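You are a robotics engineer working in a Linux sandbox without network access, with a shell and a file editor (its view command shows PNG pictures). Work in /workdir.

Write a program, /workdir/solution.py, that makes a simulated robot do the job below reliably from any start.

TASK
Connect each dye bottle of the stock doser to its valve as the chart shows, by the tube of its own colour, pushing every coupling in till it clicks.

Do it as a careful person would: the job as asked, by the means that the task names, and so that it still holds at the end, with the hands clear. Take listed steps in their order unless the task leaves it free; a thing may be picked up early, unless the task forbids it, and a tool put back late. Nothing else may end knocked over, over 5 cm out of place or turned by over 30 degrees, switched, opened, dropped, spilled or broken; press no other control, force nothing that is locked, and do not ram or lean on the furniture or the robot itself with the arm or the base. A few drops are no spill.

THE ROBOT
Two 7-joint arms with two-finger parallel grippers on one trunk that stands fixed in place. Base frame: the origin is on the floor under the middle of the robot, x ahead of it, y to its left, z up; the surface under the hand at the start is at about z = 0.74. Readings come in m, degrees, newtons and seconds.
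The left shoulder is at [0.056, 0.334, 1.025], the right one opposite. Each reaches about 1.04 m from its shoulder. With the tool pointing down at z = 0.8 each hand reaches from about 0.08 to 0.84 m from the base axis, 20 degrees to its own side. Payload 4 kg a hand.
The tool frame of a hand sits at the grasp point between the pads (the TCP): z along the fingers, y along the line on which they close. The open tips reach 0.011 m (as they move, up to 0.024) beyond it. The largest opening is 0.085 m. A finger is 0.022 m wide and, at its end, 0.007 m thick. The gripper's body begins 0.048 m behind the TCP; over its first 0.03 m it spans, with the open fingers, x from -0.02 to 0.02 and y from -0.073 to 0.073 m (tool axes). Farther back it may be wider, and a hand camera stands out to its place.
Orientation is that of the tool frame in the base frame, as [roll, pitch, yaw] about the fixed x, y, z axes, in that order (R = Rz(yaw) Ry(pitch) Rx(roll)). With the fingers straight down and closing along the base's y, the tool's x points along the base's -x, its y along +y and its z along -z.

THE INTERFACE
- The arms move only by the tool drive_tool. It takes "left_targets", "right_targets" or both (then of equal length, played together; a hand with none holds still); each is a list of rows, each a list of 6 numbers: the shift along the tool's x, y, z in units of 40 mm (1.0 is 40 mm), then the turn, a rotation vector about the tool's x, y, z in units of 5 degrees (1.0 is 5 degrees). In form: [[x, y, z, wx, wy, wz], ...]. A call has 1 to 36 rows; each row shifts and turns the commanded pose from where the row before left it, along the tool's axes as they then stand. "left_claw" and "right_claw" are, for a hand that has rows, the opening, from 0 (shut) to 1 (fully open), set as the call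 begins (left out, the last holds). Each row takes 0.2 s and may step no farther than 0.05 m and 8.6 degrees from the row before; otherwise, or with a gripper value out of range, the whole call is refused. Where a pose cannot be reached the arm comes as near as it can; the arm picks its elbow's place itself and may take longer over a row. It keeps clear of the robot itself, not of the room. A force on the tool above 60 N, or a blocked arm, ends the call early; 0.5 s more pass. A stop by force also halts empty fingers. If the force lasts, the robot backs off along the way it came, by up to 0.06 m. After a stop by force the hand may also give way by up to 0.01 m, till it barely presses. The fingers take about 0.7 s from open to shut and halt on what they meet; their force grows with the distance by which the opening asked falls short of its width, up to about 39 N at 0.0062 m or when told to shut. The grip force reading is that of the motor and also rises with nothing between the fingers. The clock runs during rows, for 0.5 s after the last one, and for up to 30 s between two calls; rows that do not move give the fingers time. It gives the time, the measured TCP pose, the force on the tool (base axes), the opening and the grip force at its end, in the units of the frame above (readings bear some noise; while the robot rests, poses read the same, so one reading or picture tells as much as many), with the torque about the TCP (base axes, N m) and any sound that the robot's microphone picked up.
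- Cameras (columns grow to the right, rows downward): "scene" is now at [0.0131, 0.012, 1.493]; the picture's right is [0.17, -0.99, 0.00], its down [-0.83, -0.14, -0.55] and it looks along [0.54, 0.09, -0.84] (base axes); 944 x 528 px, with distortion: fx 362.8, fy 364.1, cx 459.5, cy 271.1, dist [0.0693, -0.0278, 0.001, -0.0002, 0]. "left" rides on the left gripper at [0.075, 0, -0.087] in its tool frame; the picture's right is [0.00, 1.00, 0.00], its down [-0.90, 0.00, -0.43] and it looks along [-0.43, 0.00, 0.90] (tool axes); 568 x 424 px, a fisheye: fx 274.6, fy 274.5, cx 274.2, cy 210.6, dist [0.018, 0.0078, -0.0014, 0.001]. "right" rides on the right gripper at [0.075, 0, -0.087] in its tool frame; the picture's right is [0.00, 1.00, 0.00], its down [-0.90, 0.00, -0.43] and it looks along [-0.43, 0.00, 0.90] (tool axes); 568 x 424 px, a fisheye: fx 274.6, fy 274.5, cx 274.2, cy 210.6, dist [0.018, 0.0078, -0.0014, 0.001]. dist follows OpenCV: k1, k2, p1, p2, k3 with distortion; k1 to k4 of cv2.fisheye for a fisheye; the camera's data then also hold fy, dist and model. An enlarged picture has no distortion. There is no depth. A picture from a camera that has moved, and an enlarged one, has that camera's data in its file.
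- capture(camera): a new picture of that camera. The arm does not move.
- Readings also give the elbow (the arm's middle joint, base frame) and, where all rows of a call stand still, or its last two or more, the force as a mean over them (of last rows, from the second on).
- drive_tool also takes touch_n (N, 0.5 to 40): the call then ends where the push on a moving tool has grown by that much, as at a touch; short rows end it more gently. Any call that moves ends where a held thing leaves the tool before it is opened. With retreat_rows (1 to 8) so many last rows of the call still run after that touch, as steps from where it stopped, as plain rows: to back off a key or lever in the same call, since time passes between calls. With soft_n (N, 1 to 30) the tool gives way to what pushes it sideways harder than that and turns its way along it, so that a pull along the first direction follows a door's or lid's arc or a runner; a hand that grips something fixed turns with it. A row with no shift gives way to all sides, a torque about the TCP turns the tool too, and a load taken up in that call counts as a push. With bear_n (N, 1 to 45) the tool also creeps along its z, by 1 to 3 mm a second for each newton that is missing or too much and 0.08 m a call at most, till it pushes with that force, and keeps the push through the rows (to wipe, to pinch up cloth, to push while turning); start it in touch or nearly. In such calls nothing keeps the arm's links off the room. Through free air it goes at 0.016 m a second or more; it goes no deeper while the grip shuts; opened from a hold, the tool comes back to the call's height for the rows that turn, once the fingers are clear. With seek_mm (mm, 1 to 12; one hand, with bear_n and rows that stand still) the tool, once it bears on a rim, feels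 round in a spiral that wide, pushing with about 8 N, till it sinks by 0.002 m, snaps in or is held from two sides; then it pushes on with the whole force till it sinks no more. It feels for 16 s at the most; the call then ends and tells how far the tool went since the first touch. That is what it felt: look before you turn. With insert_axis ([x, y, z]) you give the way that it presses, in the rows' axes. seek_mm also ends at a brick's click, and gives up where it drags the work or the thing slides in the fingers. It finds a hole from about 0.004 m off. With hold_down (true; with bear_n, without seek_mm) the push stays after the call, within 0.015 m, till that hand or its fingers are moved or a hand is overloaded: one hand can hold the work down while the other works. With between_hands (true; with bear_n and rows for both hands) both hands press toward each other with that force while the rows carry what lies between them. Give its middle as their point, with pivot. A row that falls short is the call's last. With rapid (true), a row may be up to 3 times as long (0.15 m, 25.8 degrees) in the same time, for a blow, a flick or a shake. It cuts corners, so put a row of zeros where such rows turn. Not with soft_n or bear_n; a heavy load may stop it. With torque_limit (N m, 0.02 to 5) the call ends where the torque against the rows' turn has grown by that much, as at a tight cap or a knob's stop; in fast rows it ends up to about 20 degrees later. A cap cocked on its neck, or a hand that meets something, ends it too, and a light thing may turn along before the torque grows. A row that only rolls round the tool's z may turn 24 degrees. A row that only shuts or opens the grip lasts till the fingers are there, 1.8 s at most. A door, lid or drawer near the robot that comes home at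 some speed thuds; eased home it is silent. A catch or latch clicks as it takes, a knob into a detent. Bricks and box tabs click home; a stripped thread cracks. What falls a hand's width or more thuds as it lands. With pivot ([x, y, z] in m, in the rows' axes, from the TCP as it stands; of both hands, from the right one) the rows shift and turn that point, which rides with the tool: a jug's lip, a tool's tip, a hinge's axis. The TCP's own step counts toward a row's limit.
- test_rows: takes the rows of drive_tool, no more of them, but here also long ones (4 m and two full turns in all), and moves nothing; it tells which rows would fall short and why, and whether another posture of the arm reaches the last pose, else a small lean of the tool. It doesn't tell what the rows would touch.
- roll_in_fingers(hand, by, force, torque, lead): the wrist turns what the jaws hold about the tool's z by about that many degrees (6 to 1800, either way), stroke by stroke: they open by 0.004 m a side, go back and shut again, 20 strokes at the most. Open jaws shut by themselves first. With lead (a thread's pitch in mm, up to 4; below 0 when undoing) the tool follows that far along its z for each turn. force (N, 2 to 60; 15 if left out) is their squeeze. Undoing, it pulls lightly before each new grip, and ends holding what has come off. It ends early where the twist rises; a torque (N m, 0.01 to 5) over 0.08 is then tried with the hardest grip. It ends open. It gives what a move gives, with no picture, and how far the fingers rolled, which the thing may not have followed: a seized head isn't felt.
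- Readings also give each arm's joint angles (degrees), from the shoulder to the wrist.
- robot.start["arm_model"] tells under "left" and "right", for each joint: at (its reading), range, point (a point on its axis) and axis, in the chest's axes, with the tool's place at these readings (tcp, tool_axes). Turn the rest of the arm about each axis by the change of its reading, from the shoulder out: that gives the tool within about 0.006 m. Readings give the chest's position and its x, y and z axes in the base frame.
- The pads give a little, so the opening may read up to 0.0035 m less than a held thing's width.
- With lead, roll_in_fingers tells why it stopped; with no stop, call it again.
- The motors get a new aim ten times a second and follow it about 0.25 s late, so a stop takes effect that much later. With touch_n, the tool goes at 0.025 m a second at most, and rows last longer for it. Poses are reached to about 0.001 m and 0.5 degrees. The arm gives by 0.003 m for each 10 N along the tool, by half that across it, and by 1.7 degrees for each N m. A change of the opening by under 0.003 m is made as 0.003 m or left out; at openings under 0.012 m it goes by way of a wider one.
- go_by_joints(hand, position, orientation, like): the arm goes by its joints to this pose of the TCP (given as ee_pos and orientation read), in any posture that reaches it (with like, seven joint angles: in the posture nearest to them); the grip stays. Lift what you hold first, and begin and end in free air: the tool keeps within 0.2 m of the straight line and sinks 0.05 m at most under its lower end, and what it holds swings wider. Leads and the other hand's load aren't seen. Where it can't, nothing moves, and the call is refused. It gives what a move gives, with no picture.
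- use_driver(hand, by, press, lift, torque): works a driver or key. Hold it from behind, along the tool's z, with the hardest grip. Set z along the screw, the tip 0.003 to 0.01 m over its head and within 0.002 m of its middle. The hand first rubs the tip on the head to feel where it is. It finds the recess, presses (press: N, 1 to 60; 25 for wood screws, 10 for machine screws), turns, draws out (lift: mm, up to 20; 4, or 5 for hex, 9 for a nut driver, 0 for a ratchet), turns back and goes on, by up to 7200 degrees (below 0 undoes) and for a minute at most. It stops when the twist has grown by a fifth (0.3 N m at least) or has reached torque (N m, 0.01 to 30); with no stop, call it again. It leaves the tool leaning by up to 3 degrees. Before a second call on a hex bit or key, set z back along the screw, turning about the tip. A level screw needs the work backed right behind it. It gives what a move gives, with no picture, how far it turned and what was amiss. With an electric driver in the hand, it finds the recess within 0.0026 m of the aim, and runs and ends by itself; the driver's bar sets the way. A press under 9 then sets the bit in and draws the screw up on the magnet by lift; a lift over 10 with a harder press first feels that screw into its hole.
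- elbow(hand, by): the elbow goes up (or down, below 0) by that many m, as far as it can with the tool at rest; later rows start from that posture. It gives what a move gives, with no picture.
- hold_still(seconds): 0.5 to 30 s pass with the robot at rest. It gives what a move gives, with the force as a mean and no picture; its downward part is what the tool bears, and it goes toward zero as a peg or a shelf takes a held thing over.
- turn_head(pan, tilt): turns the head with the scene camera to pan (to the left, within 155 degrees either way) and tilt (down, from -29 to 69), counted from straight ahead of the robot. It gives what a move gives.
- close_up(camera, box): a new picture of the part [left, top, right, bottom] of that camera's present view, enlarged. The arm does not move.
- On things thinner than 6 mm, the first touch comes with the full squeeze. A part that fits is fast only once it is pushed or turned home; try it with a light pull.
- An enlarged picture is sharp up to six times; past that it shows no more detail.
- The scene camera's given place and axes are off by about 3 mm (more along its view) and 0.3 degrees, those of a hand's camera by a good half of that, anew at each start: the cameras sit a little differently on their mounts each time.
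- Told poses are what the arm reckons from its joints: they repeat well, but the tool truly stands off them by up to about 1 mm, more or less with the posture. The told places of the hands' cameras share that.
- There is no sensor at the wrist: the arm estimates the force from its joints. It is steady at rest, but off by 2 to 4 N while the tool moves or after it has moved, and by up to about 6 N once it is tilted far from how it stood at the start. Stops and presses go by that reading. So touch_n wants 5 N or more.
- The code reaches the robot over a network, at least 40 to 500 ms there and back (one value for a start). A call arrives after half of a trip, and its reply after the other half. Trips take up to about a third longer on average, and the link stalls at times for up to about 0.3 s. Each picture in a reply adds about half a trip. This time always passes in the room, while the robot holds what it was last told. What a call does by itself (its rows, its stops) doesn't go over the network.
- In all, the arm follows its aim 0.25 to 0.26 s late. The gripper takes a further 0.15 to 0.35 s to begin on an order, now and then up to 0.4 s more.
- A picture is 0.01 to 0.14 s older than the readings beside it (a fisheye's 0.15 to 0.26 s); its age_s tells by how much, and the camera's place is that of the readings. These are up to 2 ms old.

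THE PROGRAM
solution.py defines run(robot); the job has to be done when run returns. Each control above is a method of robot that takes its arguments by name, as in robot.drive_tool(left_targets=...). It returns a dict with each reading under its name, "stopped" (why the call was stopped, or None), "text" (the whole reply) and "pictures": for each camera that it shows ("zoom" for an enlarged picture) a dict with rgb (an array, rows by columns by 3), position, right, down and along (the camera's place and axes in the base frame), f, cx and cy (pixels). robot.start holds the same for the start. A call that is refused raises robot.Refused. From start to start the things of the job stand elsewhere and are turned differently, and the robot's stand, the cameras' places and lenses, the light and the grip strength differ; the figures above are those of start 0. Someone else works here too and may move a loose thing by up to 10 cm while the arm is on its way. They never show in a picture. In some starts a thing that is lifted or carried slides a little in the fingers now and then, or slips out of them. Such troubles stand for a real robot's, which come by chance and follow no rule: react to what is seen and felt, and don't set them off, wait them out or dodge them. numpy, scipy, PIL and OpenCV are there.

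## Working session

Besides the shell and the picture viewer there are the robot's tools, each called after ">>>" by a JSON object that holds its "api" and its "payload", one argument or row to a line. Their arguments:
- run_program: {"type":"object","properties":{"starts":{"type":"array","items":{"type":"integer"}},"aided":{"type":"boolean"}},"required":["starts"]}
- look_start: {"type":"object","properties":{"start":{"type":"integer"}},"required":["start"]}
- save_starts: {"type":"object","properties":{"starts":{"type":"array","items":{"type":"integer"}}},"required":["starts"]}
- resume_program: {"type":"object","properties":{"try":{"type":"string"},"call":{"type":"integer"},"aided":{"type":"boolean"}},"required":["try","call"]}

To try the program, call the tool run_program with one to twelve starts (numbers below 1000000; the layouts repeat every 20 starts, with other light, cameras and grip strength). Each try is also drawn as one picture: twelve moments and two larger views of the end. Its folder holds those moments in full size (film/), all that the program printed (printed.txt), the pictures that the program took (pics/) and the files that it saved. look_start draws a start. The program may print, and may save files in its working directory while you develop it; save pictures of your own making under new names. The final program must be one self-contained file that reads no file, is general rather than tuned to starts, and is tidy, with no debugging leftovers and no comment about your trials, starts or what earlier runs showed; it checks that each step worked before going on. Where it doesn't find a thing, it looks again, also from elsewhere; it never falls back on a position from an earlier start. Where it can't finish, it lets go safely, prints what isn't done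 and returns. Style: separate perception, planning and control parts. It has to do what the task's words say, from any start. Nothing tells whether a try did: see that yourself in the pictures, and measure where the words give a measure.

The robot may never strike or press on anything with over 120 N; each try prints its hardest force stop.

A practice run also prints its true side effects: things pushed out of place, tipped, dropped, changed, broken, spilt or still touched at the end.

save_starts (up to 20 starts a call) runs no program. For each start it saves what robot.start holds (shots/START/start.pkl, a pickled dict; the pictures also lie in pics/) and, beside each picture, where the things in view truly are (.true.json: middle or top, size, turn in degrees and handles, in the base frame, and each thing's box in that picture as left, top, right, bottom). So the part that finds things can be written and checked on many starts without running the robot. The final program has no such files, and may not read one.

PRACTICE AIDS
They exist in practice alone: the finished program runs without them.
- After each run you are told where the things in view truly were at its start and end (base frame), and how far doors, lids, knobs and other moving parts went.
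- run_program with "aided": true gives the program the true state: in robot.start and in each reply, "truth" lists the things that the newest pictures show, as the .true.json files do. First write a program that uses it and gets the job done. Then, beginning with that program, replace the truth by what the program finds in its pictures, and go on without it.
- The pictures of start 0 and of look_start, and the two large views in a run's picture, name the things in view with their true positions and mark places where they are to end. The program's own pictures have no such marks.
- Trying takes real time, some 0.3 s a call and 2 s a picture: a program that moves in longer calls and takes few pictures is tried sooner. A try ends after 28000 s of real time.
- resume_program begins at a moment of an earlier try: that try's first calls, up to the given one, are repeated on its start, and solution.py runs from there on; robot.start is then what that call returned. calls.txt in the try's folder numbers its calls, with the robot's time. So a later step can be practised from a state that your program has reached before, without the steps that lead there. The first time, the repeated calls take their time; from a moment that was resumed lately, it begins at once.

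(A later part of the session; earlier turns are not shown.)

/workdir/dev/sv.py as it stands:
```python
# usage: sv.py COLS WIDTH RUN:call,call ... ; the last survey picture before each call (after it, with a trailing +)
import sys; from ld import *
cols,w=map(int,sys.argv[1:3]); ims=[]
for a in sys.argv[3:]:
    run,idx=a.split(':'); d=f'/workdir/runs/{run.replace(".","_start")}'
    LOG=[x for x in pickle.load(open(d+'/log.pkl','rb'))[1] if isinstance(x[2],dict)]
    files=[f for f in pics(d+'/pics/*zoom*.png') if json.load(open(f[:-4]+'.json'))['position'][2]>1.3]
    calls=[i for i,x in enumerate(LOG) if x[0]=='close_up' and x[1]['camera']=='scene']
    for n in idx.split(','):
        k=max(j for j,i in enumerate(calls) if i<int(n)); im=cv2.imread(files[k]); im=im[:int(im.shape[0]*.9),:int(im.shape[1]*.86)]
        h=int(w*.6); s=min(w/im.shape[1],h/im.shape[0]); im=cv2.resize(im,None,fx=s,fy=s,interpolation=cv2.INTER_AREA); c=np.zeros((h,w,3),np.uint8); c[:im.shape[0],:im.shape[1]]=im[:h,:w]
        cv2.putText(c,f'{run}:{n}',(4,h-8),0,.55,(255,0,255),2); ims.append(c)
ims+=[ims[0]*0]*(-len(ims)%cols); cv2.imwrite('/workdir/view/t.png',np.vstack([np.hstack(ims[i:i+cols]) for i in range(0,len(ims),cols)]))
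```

View /workdir/view/t.png

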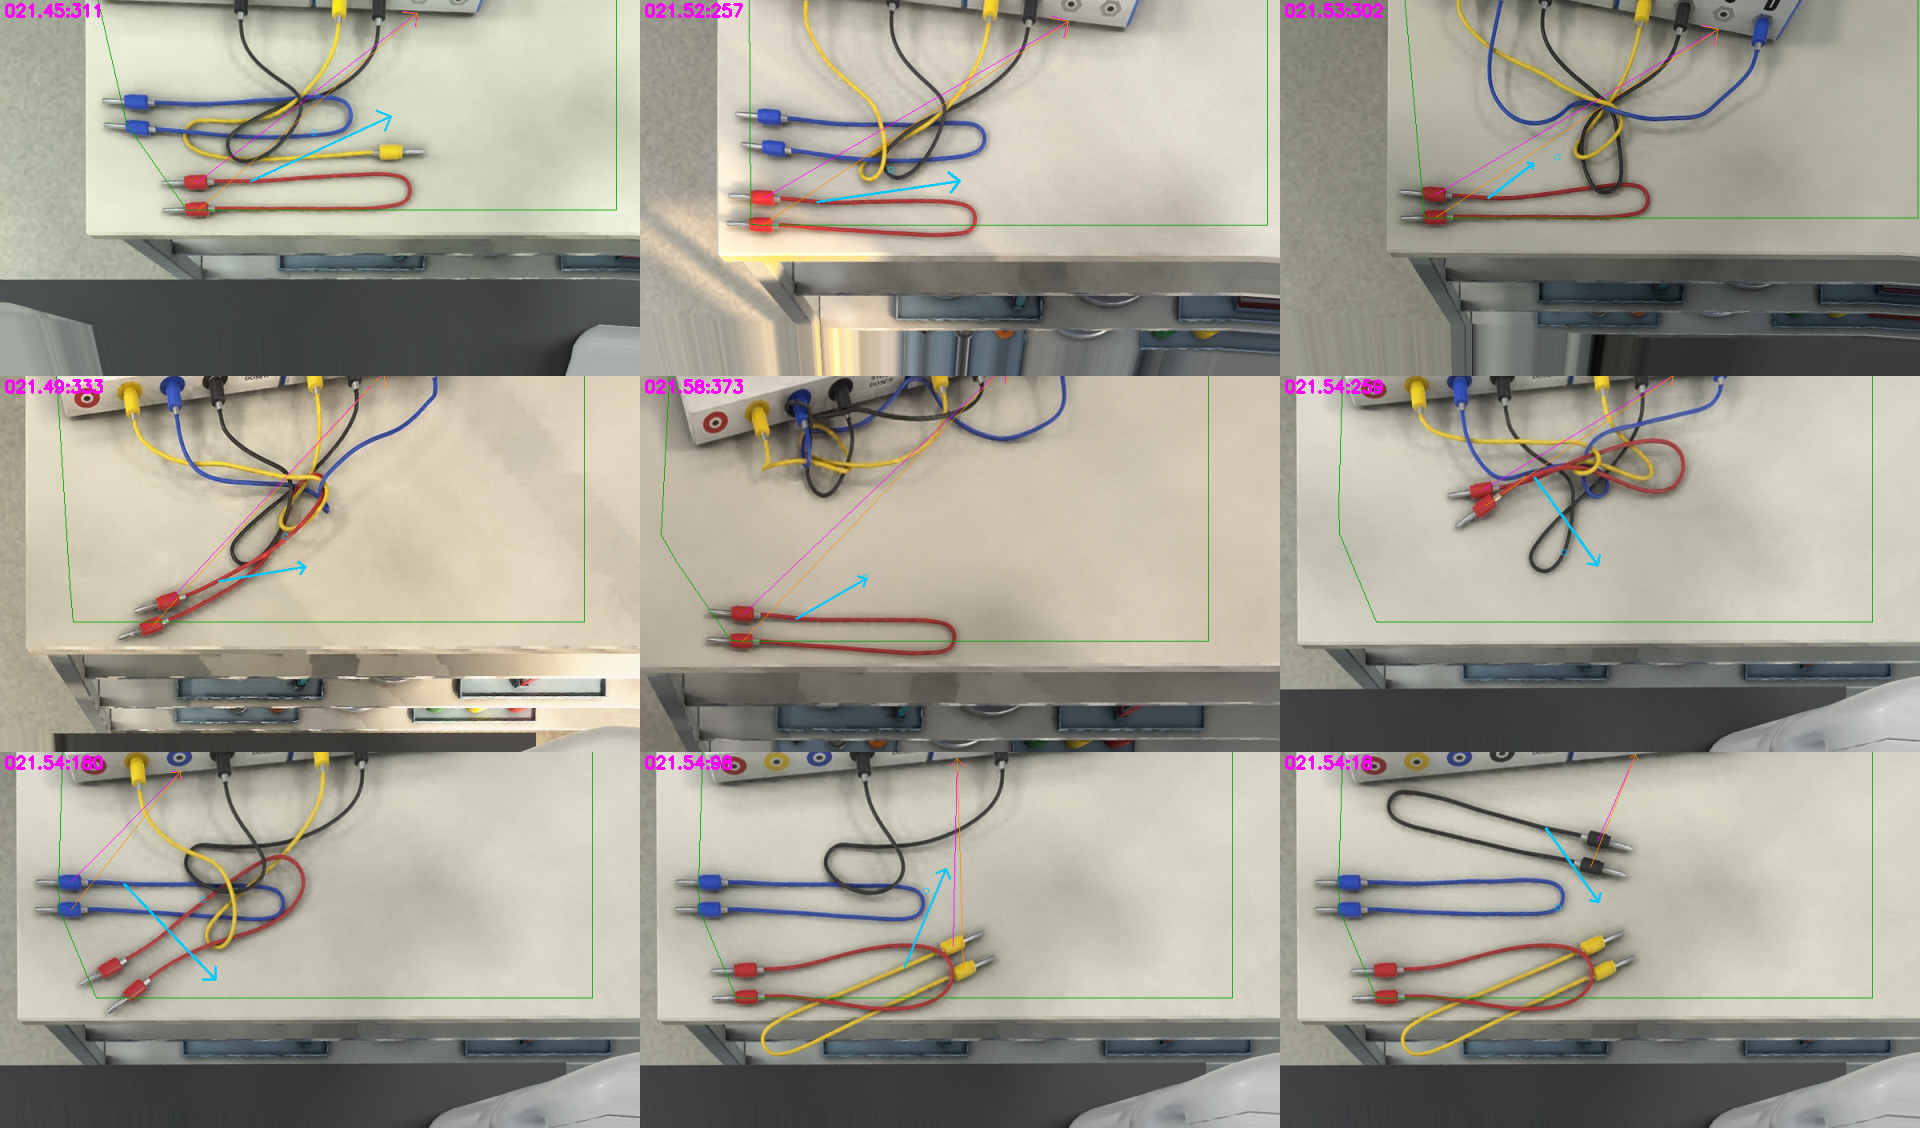

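>>> {"api": "run_program", "payload": {
  "starts": [40,45,47,52,53,55,49,64,76,77,63,61],
  "aided": true
}}

```text
start 40: the program ran to its end; ended at 713 s after 350 calls; force stops 0; side effects: none; picture: runs/025_start40/film.png
truly, at the start (base frame, m): red dosing tube middle [0.332, 0.047, 0.743]; red coupling middle [0.301, 0.202, 0.748], turned 80.0 degrees; red coupling middle [0.335, 0.205, 0.748], turned 77.0 degrees; yellow dosing tube middle [0.409, 0.043, 0.744]; yellow coupling middle [0.414, -0.118, 0.748], turned 45.0 degrees; yellow coupling middle [0.365, -0.109, 0.748], turned -22.0 degrees; blue dosing tube middle [0.418, 0.063, 0.746]; blue coupling middle [0.382, 0.219, 0.748], turned -25.0 degrees; blue coupling middle [0.44, 0.222, 0.748], turned -29.0 degrees; black dosing tube middle [0.483, 0.082, 0.743]; black coupling middle [0.485, -0.078, 0.748], turned -17.0 degrees; black coupling middle [0.451, -0.072, 0.748], turned -136.0 degrees; stock doser middle [0.666, -0.003, 0.812], turned -96.0 degrees
truly, at the end (base frame, m): red dosing tube middle [0.489, 0.032, 0.765]; red coupling middle [0.627, 0.212, 0.773], turned -99.0 degrees; red coupling middle [0.587, -0.157, 0.773], turned -124.0 degrees; yellow dosing tube middle [0.502, 0.022, 0.771]; yellow coupling middle [0.597, -0.062, 0.773], turned -89.0 degrees; yellow coupling middle [0.621, 0.16, 0.773], turned 79.0 degrees; blue dosing tube middle [0.497, -0.032, 0.772]; blue coupling middle [0.582, -0.205, 0.773], turned 82.0 degrees; blue coupling middle [0.616, 0.108, 0.773], turned 84.0 degrees; black dosing tube middle [0.471, -0.004, 0.764]; black coupling middle [0.592, -0.109, 0.773], turned 82.0 degrees; black coupling middle [0.61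, 0.057, 0.773], turned 77.0 degrees
All four tubes are connected.

start 45: the program ran to its end; ended at 873 s after 368 calls; force stops 0; side effects: none; picture: runs/025_start45/film.png
truly, at the start (base frame, m): red dosing tube middle [0.272, 0.039, 0.743]; red coupling middle [0.249, 0.196, 0.748], turned 79.0 degrees; red coupling middle [0.283, 0.198, 0.748], turned 73.0 degrees; yellow dosing tube middle [0.346, 0.097, 0.743]; yellow coupling middle [0.355, -0.061, 0.748], turned 109.0 degrees; yellow coupling middle [0.321, -0.06, 0.748], turned -100.0 degrees; blue dosing tube middle [0.373, 0.113, 0.743]; blue coupling middle [0.356, 0.271, 0.748], turned -122.0 degrees; blue coupling middle [0.39, 0.271, 0.748], turned 65.0 degrees; black dosing tube middle [0.404, 0.105, 0.743]; black coupling middle [0.427, -0.052, 0.748], turned -56.0 degrees; black coupling middle [0.393, -0.053, 0.748], turned 26.0 degrees; stock doser middle [0.564, 0.069, 0.812], turned -92.0 degrees
truly, at the end (base frame, m): red dosing tube middle [0.382, 0.099, 0.761]; red coupling middle [0.509, 0.282, 0.773], turned 118.0 degrees; red coupling middle [0.495, -0.089, 0.773], turned 78.0 degrees; yellow dosing tube middle [0.398, 0.09, 0.759]; yellow coupling middle [0.499, 0.007, 0.773], turned -88.0 degrees; yellow coupling middle [0.506, 0.229, 0.773], turned 73.0 degrees; blue dosing tube middle [0.399, 0.024, 0.759]; blue coupling middle [0.493, -0.137, 0.773], turned 91.0 degrees; blue coupling middle [0.505, 0.178, 0.773], turned 88.0 degrees; black dosing tube middle [0.367, 0.053, 0.754]; black coupling middle [0.497, -0.041, 0.773], turned -81.0 degrees; black coupling middle [0.503, 0.126, 0.773], turned 64.0 degrees
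All four tubes are connected.

start 47: the program ran to its end; ended at 815 s after 425 calls; force stops 0; side effects: none; picture: runs/025_start47/film.png
truly, at the start (base frame, m): red dosing tube middle [0.251, -0.048, 0.745]; red coupling middle [0.253, 0.11, 0.748], turned 10.0 degrees; red coupling middle [0.277, 0.108, 0.748], turned -39.0 degrees; yellow dosing tube middle [0.341, -0.062, 0.745]; yellow coupling middle [0.351, -0.22, 0.748], turned 62.0 degrees; yellow coupling middle [0.319, -0.219, 0.748], turned 61.0 degrees; blue dosing tube middle [0.373, -0.036, 0.744]; blue coupling middle [0.357, 0.121, 0.748], turned -127.0 degrees; blue coupling middle [0.39, 0.122, 0.748], turned 111.0 degrees; black dosing tube middle [0.328, -0.088, 0.748]; black coupling middle [0.436, -0.206, 0.748], turned 44.0 degrees; black coupling middle [0.406, -0.224, 0.748], turned 37.0 degrees; stock doser middle [0.578, -0.123, 0.812], turned -96.0 degrees; tube chart middle [0.855, -0.211, 0.873], turned -94.0 degrees
truly, at the end (base frame, m): red dosing tube middle [0.425, -0.114, 0.776]; red coupling middle [0.539, 0.093, 0.773], turned -95.0 degrees; red coupling middle [0.498, -0.276, 0.773], turned -97.0 degrees; yellow dosing tube middle [0.437, -0.08, 0.76]; yellow coupling middle [0.533, 0.041, 0.773], turned -103.0 degrees; yellow coupling middle [0.508, -0.18, 0.773], turned 64.0 degrees; blue dosing tube middle [0.422, -0.142, 0.761]; blue coupling middle [0.493, -0.323, 0.773], turned 96.0 degrees; blue coupling middle [0.528, -0.01, 0.773], turned 77.0 degrees; black dosing tube middle [0.425, -0.147, 0.77]; black coupling middle [0.503, -0.228, 0.773], turned 82.0 degrees; black coupling middle [0.522, -0.062, 0.773], turned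 84.0 degrees
All four tubes are connected.

start 52: the program ran to its end; ended at 710 s after 360 calls; force stops 0; side effects: none; picture: runs/025_start52/film.png
truly, at the start (base frame, m): red dosing tube middle [0.367, 0.072, 0.743]; red coupling middle [0.355, 0.23, 0.748], turned 59.0 degrees; red coupling middle [0.389, 0.228, 0.748], turned 24.0 degrees; yellow dosing tube middle [0.434, 0.038, 0.743]; yellow coupling middle [0.476, -0.104, 0.748], turned -173.0 degrees; yellow coupling middle [0.429, -0.13, 0.749], turned -77.0 degrees; blue dosing tube middle [0.473, 0.062, 0.745]; blue coupling middle [0.455, 0.219, 0.748], turned -108.0 degrees; blue coupling middle [0.49, 0.221, 0.748], turned 155.0 degrees; black dosing tube middle [0.527, 0.06, 0.743]; black coupling middle [0.541, -0.098, 0.748], turned -54.0 degrees; black coupling middle [0.507, -0.097, 0.748], turned -121.0 degrees; stock doser middle [0.69, -0.011, 0.812], turned -97.0 degrees
truly, at the end (base frame, m): red dosing tube middle [0.513, 0.027, 0.757]; red coupling middle [0.658, 0.206, 0.773], turned -99.0 degrees; red coupling middle [0.609, -0.162, 0.773], turned -117.0 degrees; yellow dosing tube middle [0.515, 0.026, 0.765]; yellow coupling middle [0.622, -0.067, 0.773], turned 79.0 degrees; yellow coupling middle [0.651, 0.154, 0.773], turned -93.0 degrees; blue dosing tube middle [0.514, -0.023, 0.774]; blue coupling middle [0.603, -0.209, 0.773], turned 81.0 degrees; blue coupling middle [0.644, 0.103, 0.773], turned -93.0 degrees; black dosing tube middle [0.503, -0.029, 0.76]; black coupling middle [0.615, -0.114, 0.773], turned 72.0 degrees; black coupling middle [0.637, 0.051, 0.773], turned 71.0 degrees
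All four tubes are connected.

start 53: the program ran to its end; ended at 664 s after 342 calls; force stops 0; side effects: none; picture: runs/025_start53/film.png
truly, at the start (base frame, m): red dosing tube middle [0.332, -0.029, 0.743]; red coupling middle [0.31, 0.127, 0.748], turned 55.0 degrees; red coupling middle [0.341, 0.129, 0.748], turned 11.0 degrees; yellow dosing tube middle [0.363, -0.041, 0.745]; yellow coupling middle [0.374, -0.201, 0.748], turned -176.0 degrees; yellow coupling middle [0.338, -0.195, 0.748], turned 179.0 degrees; blue dosing tube middle [0.424, -0.038, 0.743]; blue coupling middle [0.404, 0.119, 0.748], turned 135.0 degrees; blue coupling middle [0.44, 0.121, 0.748], turned 113.0 degrees; black dosing tube middle [0.519, -0.059, 0.743]; black coupling middle [0.488, -0.214, 0.748], turned -65.0 degrees; black coupling middle [0.456, -0.204, 0.748], turned -143.0 degrees; stock doser middle [0.637, -0.087, 0.812], turned -101.0 degrees
truly, at the end (base frame, m): red dosing tube middle [0.462, -0.031, 0.759]; red coupling middle [0.613, 0.131, 0.773], turned -112.0 degrees; red coupling middle [0.545, -0.234, 0.773], turned -102.0 degrees; yellow dosing tube middle [0.47, -0.046, 0.758]; yellow coupling middle [0.563, -0.139, 0.773], turned -97.0 degrees; yellow coupling middle [0.605, 0.079, 0.773], turned -98.0 degrees; blue dosing tube middle [0.457, -0.082, 0.763]; blue coupling middle [0.535, -0.281, 0.773], turned 81.0 degrees; blue coupling middle [0.595, 0.029, 0.773], turned 77.0 degrees; black dosing tube middle [0.446, -0.084, 0.753]; black coupling middle [0.554, -0.186, 0.773], turned -100.0 degrees; black coupling middle [0.585, -0.023, 0.773], turned 59.0 degrees
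All four tubes are connected.

start 55: the program ran to its end; ended at 1286 s after 551 calls; force stops 0; side effects: none; picture: runs/025_start55/film.png
truly, at the start (base frame, m): red dosing tube middle [0.379, -0.05, 0.743]; red coupling middle [0.365, 0.12, 0.748], turned -146.0 degrees; red coupling middle [0.441, 0.089, 0.748], turned 159.0 degrees; yellow dosing tube middle [0.387, -0.057, 0.746]; yellow coupling middle [0.447, -0.206, 0.748], turned 179.0 degrees; yellow coupling middle [0.405, -0.214, 0.748], turned 168.0 degrees; blue dosing tube middle [0.551, -0.031, 0.745]; blue coupling middle [0.618, 0.103, 0.748], turned -125.0 degrees; blue coupling middle [0.591, 0.125, 0.749], turned 24.0 degrees; black dosing tube middle [0.518, -0.019, 0.743]; black coupling middle [0.535, -0.177, 0.748], turned -65.0 degrees; black coupling middle [0.501, -0.177, 0.748], turned -132.0 degrees
truly, at the end (base frame, m): red dosing tube middle [0.521, -0.154, 0.761]; red coupling middle [0.67, -0.264, 0.773], turned -91.0 degrees; red coupling middle [0.588, 0.025, 0.749], turned 160.0 degrees; yellow dosing tube middle [0.547, -0.111, 0.767]; yellow coupling middle [0.664, -0.168, 0.773], turned -82.0 degrees; yellow coupling middle [0.646, 0.054, 0.773], turned 95.0 degrees; blue dosing tube middle [0.555, -0.154, 0.771]; blue coupling middle [0.651, 0.002, 0.773], turned 95.0 degrees; blue coupling middle [0.675, -0.312, 0.773], turned 93.0 degrees; black dosing tube middle [0.531, -0.153, 0.757]; black coupling middle [0.668, -0.216, 0.773], turned -82.0 degrees; black coupling middle [0.654, -0.05, 0.773], turned 69.0 degrees
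Not done: the red tube at its bottle.

start 49: the program ran to its end; ended at 1273 s after 606 calls; force stops 0; side effects: none; picture: runs/025_start49/film.png
truly, at the start (base frame, m): red dosing tube middle [0.376, -0.032, 0.745]; red coupling middle [0.302, 0.115, 0.748], turned 27.0 degrees; red coupling middle [0.348, 0.12, 0.748], turned 5.0 degrees; yellow dosing tube middle [0.403, -0.061, 0.746]; yellow coupling middle [0.379, -0.218, 0.748], turned 136.0 degrees; yellow coupling middle [0.334, -0.204, 0.748], turned 134.0 degrees; blue dosing tube middle [0.429, -0.045, 0.746]; blue coupling middle [0.417, 0.114, 0.748], turned -123.0 degrees; blue coupling middle [0.443, 0.111, 0.748], turned -172.0 degrees; black dosing tube middle [0.446, -0.032, 0.744]; black coupling middle [0.49, -0.185, 0.748], turned -83.0 degrees; black coupling middle [0.454, -0.191, 0.748], turned 134.0 degrees; stock doser middle [0.65, -0.103, 0.812], turned -82.0 degrees
truly, at the end (base frame, m): red dosing tube middle [0.44, -0.225, 0.78]; red coupling middle [0.61, -0.271, 0.773], turned -83.0 degrees; red coupling middle [0.247, -0.206, 0.738], turned 92.0 degrees; yellow dosing tube middle [0.48, -0.123, 0.772]; yellow coupling middle [0.595, -0.176, 0.773], turned 96.0 degrees; yellow coupling middle [0.565, 0.045, 0.773], turned 98.0 degrees; blue dosing tube middle [0.489, -0.17, 0.774]; blue coupling middle [0.616, -0.318, 0.773], turned 97.0 degrees; blue coupling middle [0.572, -0.007, 0.773], turned 98.0 degrees; black dosing tube middle [0.461, -0.148, 0.759]; black coupling middle [0.603, -0.223, 0.773], turned 63.0 degrees; black coupling middle [0.58, -0.058, 0.773], turned -78.0 degrees
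Not done: the red tube at its bottle.

start 64: the program ran to its end; ended at 1007 s after 433 calls; force stops 0; side effects: none; picture: runs/025_start64/film.png
truly, at the start (base frame, m): red dosing tube middle [0.315, 0.026, 0.743]; red coupling middle [0.302, 0.184, 0.748], turned 75.0 degrees; red coupling middle [0.326, 0.183, 0.748], turned 133.0 degrees; yellow dosing tube middle [0.366, 0.054, 0.743]; yellow coupling middle [0.394, -0.102, 0.748], turned -19.0 degrees; yellow coupling middle [0.36, -0.104, 0.748], turned -105.0 degrees; blue dosing tube middle [0.442, 0.069, 0.75]; blue coupling middle [0.416, 0.224, 0.748], turned -168.0 degrees; blue coupling middle [0.468, 0.225, 0.749], turned 175.0 degrees; black dosing tube middle [0.436, 0.068, 0.744]; black coupling middle [0.488, -0.085, 0.749], turned -35.0 degrees; black coupling middle [0.446, -0.088, 0.748], turned 176.0 degrees; stock doser middle [0.651, -0.047, 0.812], turned -75.0 degrees
truly, at the end (base frame, m): red dosing tube middle [0.469, -0.073, 0.764]; red coupling middle [0.537, 0.14, 0.773], turned -92.0 degrees; red coupling middle [0.632, -0.219, 0.773], turned -75.0 degrees; yellow dosing tube middle [0.463, -0.047, 0.756]; yellow coupling middle [0.605, -0.127, 0.773], turned -75.0 degrees; yellow coupling middle [0.55, 0.089, 0.773], turned -69.0 degrees; blue dosing tube middle [0.506, -0.135, 0.76]; blue coupling middle [0.644, -0.265, 0.773], turned -76.0 degrees; blue coupling middle [0.563, 0.039, 0.773], turned -77.0 degrees; black dosing tube middle [0.52, -0.145, 0.769]; black coupling middle [0.577, -0.011, 0.773], turned 102.0 degrees; black coupling middle [0.619, -0.173, 0.773], turned -71.0 degrees
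All four tubes are connected.

start 76: the program ran to its end; ended at 750 s after 402 calls; force stops 0; side effects: none; picture: runs/025_start76/film.png
truly, at the start (base frame, m): red dosing tube middle [0.371, -0.1, 0.743]; red coupling middle [0.346, 0.056, 0.748], turned 79.0 degrees; red coupling middle [0.38, 0.058, 0.748], turned 75.0 degrees; yellow dosing tube middle [0.422, -0.1, 0.743]; yellow coupling middle [0.458, -0.254, 0.748], turned -7.0 degrees; yellow coupling middle [0.425, -0.259, 0.748], turned -71.0 degrees; blue dosing tube middle [0.473, -0.087, 0.743]; blue coupling middle [0.456, 0.071, 0.748], turned 125.0 degrees; blue coupling middle [0.49, 0.071, 0.748], turned 91.0 degrees; black dosing tube middle [0.502, -0.093, 0.744]; black coupling middle [0.545, -0.249, 0.749], turned -131.0 degrees; black coupling middle [0.522, -0.245, 0.748], turned 104.0 degrees; stock doser middle [0.703, -0.172, 0.812], turned -81.0 degrees
truly, at the end (base frame, m): red dosing tube middle [0.518, -0.177, 0.762]; red coupling middle [0.608, 0.026, 0.773], turned 128.0 degrees; red coupling middle [0.666, -0.341, 0.773], turned -112.0 degrees; yellow dosing tube middle [0.517, -0.148, 0.758]; yellow coupling middle [0.651, -0.246, 0.773], turned -68.0 degrees; yellow coupling middle [0.617, -0.026, 0.773], turned 98.0 degrees; blue dosing tube middle [0.541, -0.243, 0.757]; blue coupling middle [0.674, -0.388, 0.773], turned 95.0 degrees; blue coupling middle [0.625, -0.077, 0.773], turned 97.0 degrees; black dosing tube middle [0.515, -0.219, 0.753]; black coupling middle [0.659, -0.293, 0.773], turned 81.0 degrees; black coupling middle [0.633, -0.129, 0.773], turned 97.0 degrees
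All four tubes are connected.

start 77: the program ran to its end; ended at 675 s after 336 calls; force stops 0; side effects: none; picture: runs/025_start77/film.png
truly, at the start (base frame, m): red dosing tube middle [0.382, 0.012, 0.743]; red coupling middle [0.368, 0.168, 0.748], turned 18.0 degrees; red coupling middle [0.4, 0.171, 0.748], turned 86.0 degrees; yellow dosing tube middle [0.296, -0.055, 0.727]; yellow coupling middle [0.439, 0.008, 0.748], turned -129.0 degrees; yellow coupling middle [0.454, -0.063, 0.752], turned -109.0 degrees; blue dosing tube middle [0.474, 0.013, 0.743]; blue coupling middle [0.456, 0.171, 0.749], turned 76.0 degrees; blue coupling middle [0.49, 0.171, 0.748], turned 62.0 degrees; black dosing tube middle [0.534, 0.005, 0.743]; black coupling middle [0.538, -0.154, 0.748], turned -56.0 degrees; black coupling middle [0.504, -0.151, 0.748], turned -126.0 degrees; stock doser middle [0.697, -0.092, 0.812], turned -88.0 degrees
truly, at the end (base frame, m): red dosing tube middle [0.512, -0.082, 0.764]; red coupling middle [0.626, 0.115, 0.773], turned -94.0 degrees; red coupling middle [0.64, -0.255, 0.773], turned 95.0 degrees; yellow dosing tube middle [0.488, -0.067, 0.768]; yellow coupling middle [0.628, 0.063, 0.773], turned -84.0 degrees; yellow coupling middle [0.637, -0.16, 0.773], turned -79.0 degrees; blue dosing tube middle [0.51, -0.129, 0.764]; blue coupling middle [0.642, -0.303, 0.773], turned 104.0 degrees; blue coupling middle [0.629, 0.011, 0.773], turned 90.0 degrees; black dosing tube middle [0.503, -0.13, 0.753]; black coupling middle [0.638, -0.208, 0.773], turned 82.0 degrees; black coupling middle [0.632, -0.041, 0.773], turned 89.0 degrees
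All four tubes are connected.

start 63: the program ran to its end; ended at 1242 s after 504 calls; force stops 0; side effects: none; picture: runs/025_start63/film.png
truly, at the start (base frame, m): red dosing tube middle [0.433, 0.063, 0.743]; red coupling middle [0.416, 0.221, 0.748], turned 67.0 degrees; red coupling middle [0.45, 0.221, 0.748], turned 60.0 degrees; yellow dosing tube middle [0.525, 0.064, 0.745]; yellow coupling middle [0.5, -0.09, 0.748], turned 163.0 degrees; yellow coupling middle [0.47, -0.088, 0.748], turned 130.0 degrees; blue dosing tube middle [0.513, 0.072, 0.745]; blue coupling middle [0.493, 0.226, 0.748], turned 2.0 degrees; blue coupling middle [0.512, 0.231, 0.748], turned -7.0 degrees; black dosing tube middle [0.562, 0.085, 0.744]; black coupling middle [0.585, -0.072, 0.748], turned -107.0 degrees; black coupling middle [0.554, -0.074, 0.748], turned 126.0 degrees; stock doser middle [0.753, -0.055, 0.812], turned -95.0 degrees
truly, at the end (base frame, m): red dosing tube middle [0.442, -0.22, 0.702]; red coupling middle [0.361, -0.227, 0.489], turned -82.0 degrees; red coupling middle [0.675, -0.21, 0.773], turned -96.0 degrees; yellow dosing tube middle [0.566, -0.009, 0.769]; yellow coupling middle [0.685, -0.115, 0.773], turned 85.0 degrees; yellow coupling middle [0.704, 0.107, 0.773], turned 86.0 degrees; blue dosing tube middle [0.578, -0.1, 0.764]; blue coupling middle [0.672, -0.258, 0.773], turned -95.0 degrees; blue coupling middle [0.699, 0.056, 0.773], turned -95.0 degrees; black dosing tube middle [0.558, -0.033, 0.766]; black coupling middle [0.695, 0.004, 0.773], turned 84.0 degrees; black coupling middle [0.681, -0.162, 0.773], turned 81.0 degrees
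Not done: the red tube at its bottle.

start 61: the program ran to its end; ended at 996 s after 475 calls; force stops 0; side effects: none; picture: runs/025_start61/film.png
truly, at the start (base frame, m): red dosing tube middle [0.294, 0.117, 0.746]; red coupling middle [0.265, 0.274, 0.748], turned -128.0 degrees; red coupling middle [0.3, 0.276, 0.748], turned -134.0 degrees; yellow dosing tube middle [0.281, 0.122, 0.743]; yellow coupling middle [0.371, 0.009, 0.748], turned 13.0 degrees; yellow coupling middle [0.327, -0.043, 0.748], turned -141.0 degrees; blue dosing tube middle [0.528, 0.113, 0.743]; blue coupling middle [0.467, 0.259, 0.748], turned -175.0 degrees; blue coupling middle [0.5, 0.269, 0.748], turned -173.0 degrees; black dosing tube middle [0.411, 0.093, 0.743]; black coupling middle [0.413, -0.066, 0.748], turned -43.0 degrees; black coupling middle [0.38, -0.063, 0.748], turned 176.0 degrees; stock doser middle [0.62, 0.011, 0.812], turned -84.0 degrees; tube chart middle [0.865, 0.036, 0.873], turned -82.0 degrees
truly, at the end (base frame, m): red dosing tube middle [0.451, 0.022, 0.765]; red coupling middle [0.535, 0.213, 0.773], turned 97.0 degrees; red coupling middle [0.576, -0.156, 0.773], turned 105.0 degrees; yellow dosing tube middle [0.48, -0.011, 0.761]; yellow coupling middle [0.565, -0.061, 0.773], turned -81.0 degrees; yellow coupling middle [0.54, 0.161, 0.773], turned 92.0 degrees; blue dosing tube middle [0.514, -0.025, 0.76]; blue coupling middle [0.546, 0.109, 0.773], turned -88.0 degrees; blue coupling middle [0.581, -0.204, 0.773], turned -84.0 degrees; black dosing tube middle [0.454, -0.02, 0.752]; black coupling middle [0.57, -0.108, 0.773], turned -50.0 degrees; black coupling middle [0.552, 0.057, 0.773], turned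 -54.0 degrees
All four tubes are connected.
```

```bash
cd /workdir && cp -r src dev/src_025 && python dev/brief.py '025_*'
```

```text
== 025_start40 t=713 | 1#16 blaV r-90 body1.1 p22 | 2#55 blaB r-82 p21 | 3#95 yelV r-94 p24 | 4#137 yelB l-90 p23 | 5#177 bluB l100 p22 | 6#224 bluV r-252 p23 | 7#269 redV l96 p22 | 8#311 redB l94 p16
    All four tubes are connected.
== 025_start45 t=872 | 1#17 blaV r-89 p19 | 2#57 blaB l-78 SEEK p22 | 3#94 yelV r-93 p19 | 4#133 yelB l-89 SEEK p15 | 5#168 bluB l89 p16 | 6#205 bluV l85 p17 | 7#243 redV l95 pin2.0 laid | 8#266 redV l93 SEEK p17 | 9#304 redB l84 !left hand did not reach its goal !left hand did not reach its goal laid | 10#330 redB l57 p18
    All four tubes are connected.
== 025_start47 t=814 | 1#17 blaV r-48 p18 | 2#56 blaB r-62 pin1.5 laid | 3#79 blaB r-62 SEEK p16 | 4#116 yelV r-99 pin2.1 !did not shut cleanly on yellow t !did not shut cleanly on yellow t | 5#136 yelV r-100 pin2.1 laid | 6#160 yelV r-98 p16 | 7#197 yelB r-103 p19 | 8#237 bluB l89 p24 | 9#280 bluV r92 p17 | 10#320 redV r114 pin1.9 laid | 11#345 redV r108 p16 | 12#384 redB l128 p25
    All four tubes are connected.
== 025_start49 t=1272 | 1#17 blaV r-82 p24 | 2#58 blaB r-68 p24 | 3#100 yelV r-108 p26 | 4#142 yelB r-113 p23 | 5#185 bluB l89 SEEK p26 | 6#231 bluV r-266 p19 | 7#276 redV r-246 !there is no room for at red tube | 8#296 redV r-242 p26 | 9#342 redB r-188 !there is no room for at red tube | 10#365 redB r-188 !there is no room for at red tube | 11#387 drawred r-2 !there is no room for at red tube | 12#408 redB r-188 !there is no room for at red tube | 13#431 redB r-188 !there is no room for at red tube | 14#453 drawred r-2 !there is no room for at red tube | 15#474 redB r-188 !there is no room for at red tube | 16#497 redB r-188 !there is no room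 for at red tube | 17#520 drawred r-2 !there is no room for at red tube | 18#541 redB r-188 !there is no room for at red tube | 19#563 redB r-188 !there is no room for at red tube | 20#586 drawred r-2 !there is no room for at red tube
    Not done: the red tube at its bottle.
== 025_start52 t=709 | 1#16 blaV r-89 p25 | 2#58 blaB r-84 p24 | 3#99 yelV r-90 p24 | 4#142 yelB l-79~ p26 | 5#184 bluB l86 p25 | 6#228 bluV r-271~ p18 | 7#271 redV l86 p23 | 8#315 redB l94 p23
    All four tubes are connected.
== 025_start53 t=663 | 1#17 blaV r-103 body1.4 p24 | 2#58 blaB r-84 p23 | 3#101 yelV r-90 p24 | 4#142 yelB r-92 p23 | 5#185 bluB l82 p19 | 6#226 bluV r-268 p16 | 7#267 redV r87 body1.4 p22 | 8#306 redB l83 p17
    All four tubes are connected.
== 025_start55 t=1266 | 1#17 blaV r-89 p23 | 2#58 blaB r-92 p15 | 3#96 clearblu l54 tube2.6 laid | 4#119 yelV r-74 p24 | 5#160 yelB r-90 p16 | 6#199 bluB l71 pin1.8 laid | 7#222 bluB l68 p25 | 8#272 bluV r-265 p21 | 9#315 redV r27 body1.0 SEEK p25 | 10#371 redB l68 !there is no room for at red tube | 11#394 redB l68 !there is no room for at red tube | 12#413 redB r16 !red is not where it was seen | 13#436 redB l68 !there is no room for at red tube | 14#459 redB l69 !there is no room for at red tube | 15#482 redB l70 !there is no room for at red tube | 16#505 redB l68 !there is no room for at red tube | 17#528 redB l68 !there is no room for at red tube
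    Not done: the red tube at its bottle.
== 025_start61 t=995 | 1#16 blaV r-95 body1.0 p20 | 2#57 blaB r-88 p23 | 3#100 clearblu l104 body1.4 !left arm was stopped: stopped in !left arm was stopped: stopped in !left arm was stopped: stopped in | 4#125 yelV l-18 p27 | 5#167 yelB l-96 p17 | 6#208 bluB l105 pin1.5 laid | 7#231 bluB l121 tube2.1 laid | 8#255 bluB l118 tube2.1 !left arm was stopped: stopped in !left arm was stopped: stopped in laid | 9#280 bluB l164 p19 | 10#321 bluV l146 p24 | 11#366 redV r66 tube2.8 laid | 12#391 redV r86~ p24 | 13#433 redB l104 p25
    All four tubes are connected.
== 025_start63 t=1241 | 1#16 blaB r-86 body1.2 p24 | 2#56 blaV r-87 p25 | 3#97 yelV r-86 pin2.2 laid | 4#120 yelV r-81 p27 | 5#162 yelB l278~ p17 | 6#207 bluB l125 body1.5 p22 | 7#252 bluV r-258 body1.1 p25 | 8#297 redV r-278~ body1.1 p23 | 9#341 redB l182 !red is not where it was seen | 10#357 redB l176 !red is not where it was seen | 11#373 drawred r5 tube2.1 laid | 12#397 redB l259~ !red is not where it was seen | 13#415 redB l254~ !red is not where it was seen | 14#433 redB l259~ !red is not where it was seen | 15#452 redB l259~ !red is not where it was seen | 16#470 redB l252~ !red is not where it was seen | 17#488 redB l253~ !red is not where it was seen
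    Not done: the red tube at its bottle.
== 025_start64 t=1005 | 1#16 blaB r-78 p24 | 2#58 blaV r-73 p24 | 3#98 yelV r-74 !there is no room for at yellow t | 4#113 yelV r-84 !there is no room for at yellow t | 5#128 yelV r-74 body4.4 p26 | 6#171 yelB r-89 p25 | 7#215 bluB l131 pin1.5 laid | 8#238 bluB l133 p23 | 9#279 bluV r-206 p23 | 10#324 redV r93~ pin2.0 laid | 11#350 redV r92~ p25 | 12#393 redB l104 p26
    All four tubes are connected.
== 025_start76 t=749 | 1#16 blaV r-81 pin2.1 laid | 2#39 blaV r-80 pin1.5 laid | 3#61 blaV NONE | 3#62 blaV r-80 p23 | 4#104 blaB r-75 p23 | 5#146 yelV r-76 body1.0 p22 | 6#187 yelB r-86 p22 | 7#232 bluB l91 p25 | 8#277 bluV r79 p19 | 9#316 redV r92 p25 | 10#361 redB l104 p19
    All four tubes are connected.
== 025_start77 t=674 | 1#17 blaV r-89 p19 | 2#59 blaB r-88 p19 | 3#98 yelV r-6 SEEK p22 | 4#134 yelB l61 p20 | 5#173 bluB l88 p25 | 6#215 bluV r-276 p22 | 7#259 redV r88~ p18 | 8#297 redB l96 p24
    All four tubes are connected.
```

```bash
cd /workdir && python dev/sv.py 4 470 025.49:231,276,296,342 025.55:272,315,371,413 025.63:252,297,341,397
```

```text
(no output)
```

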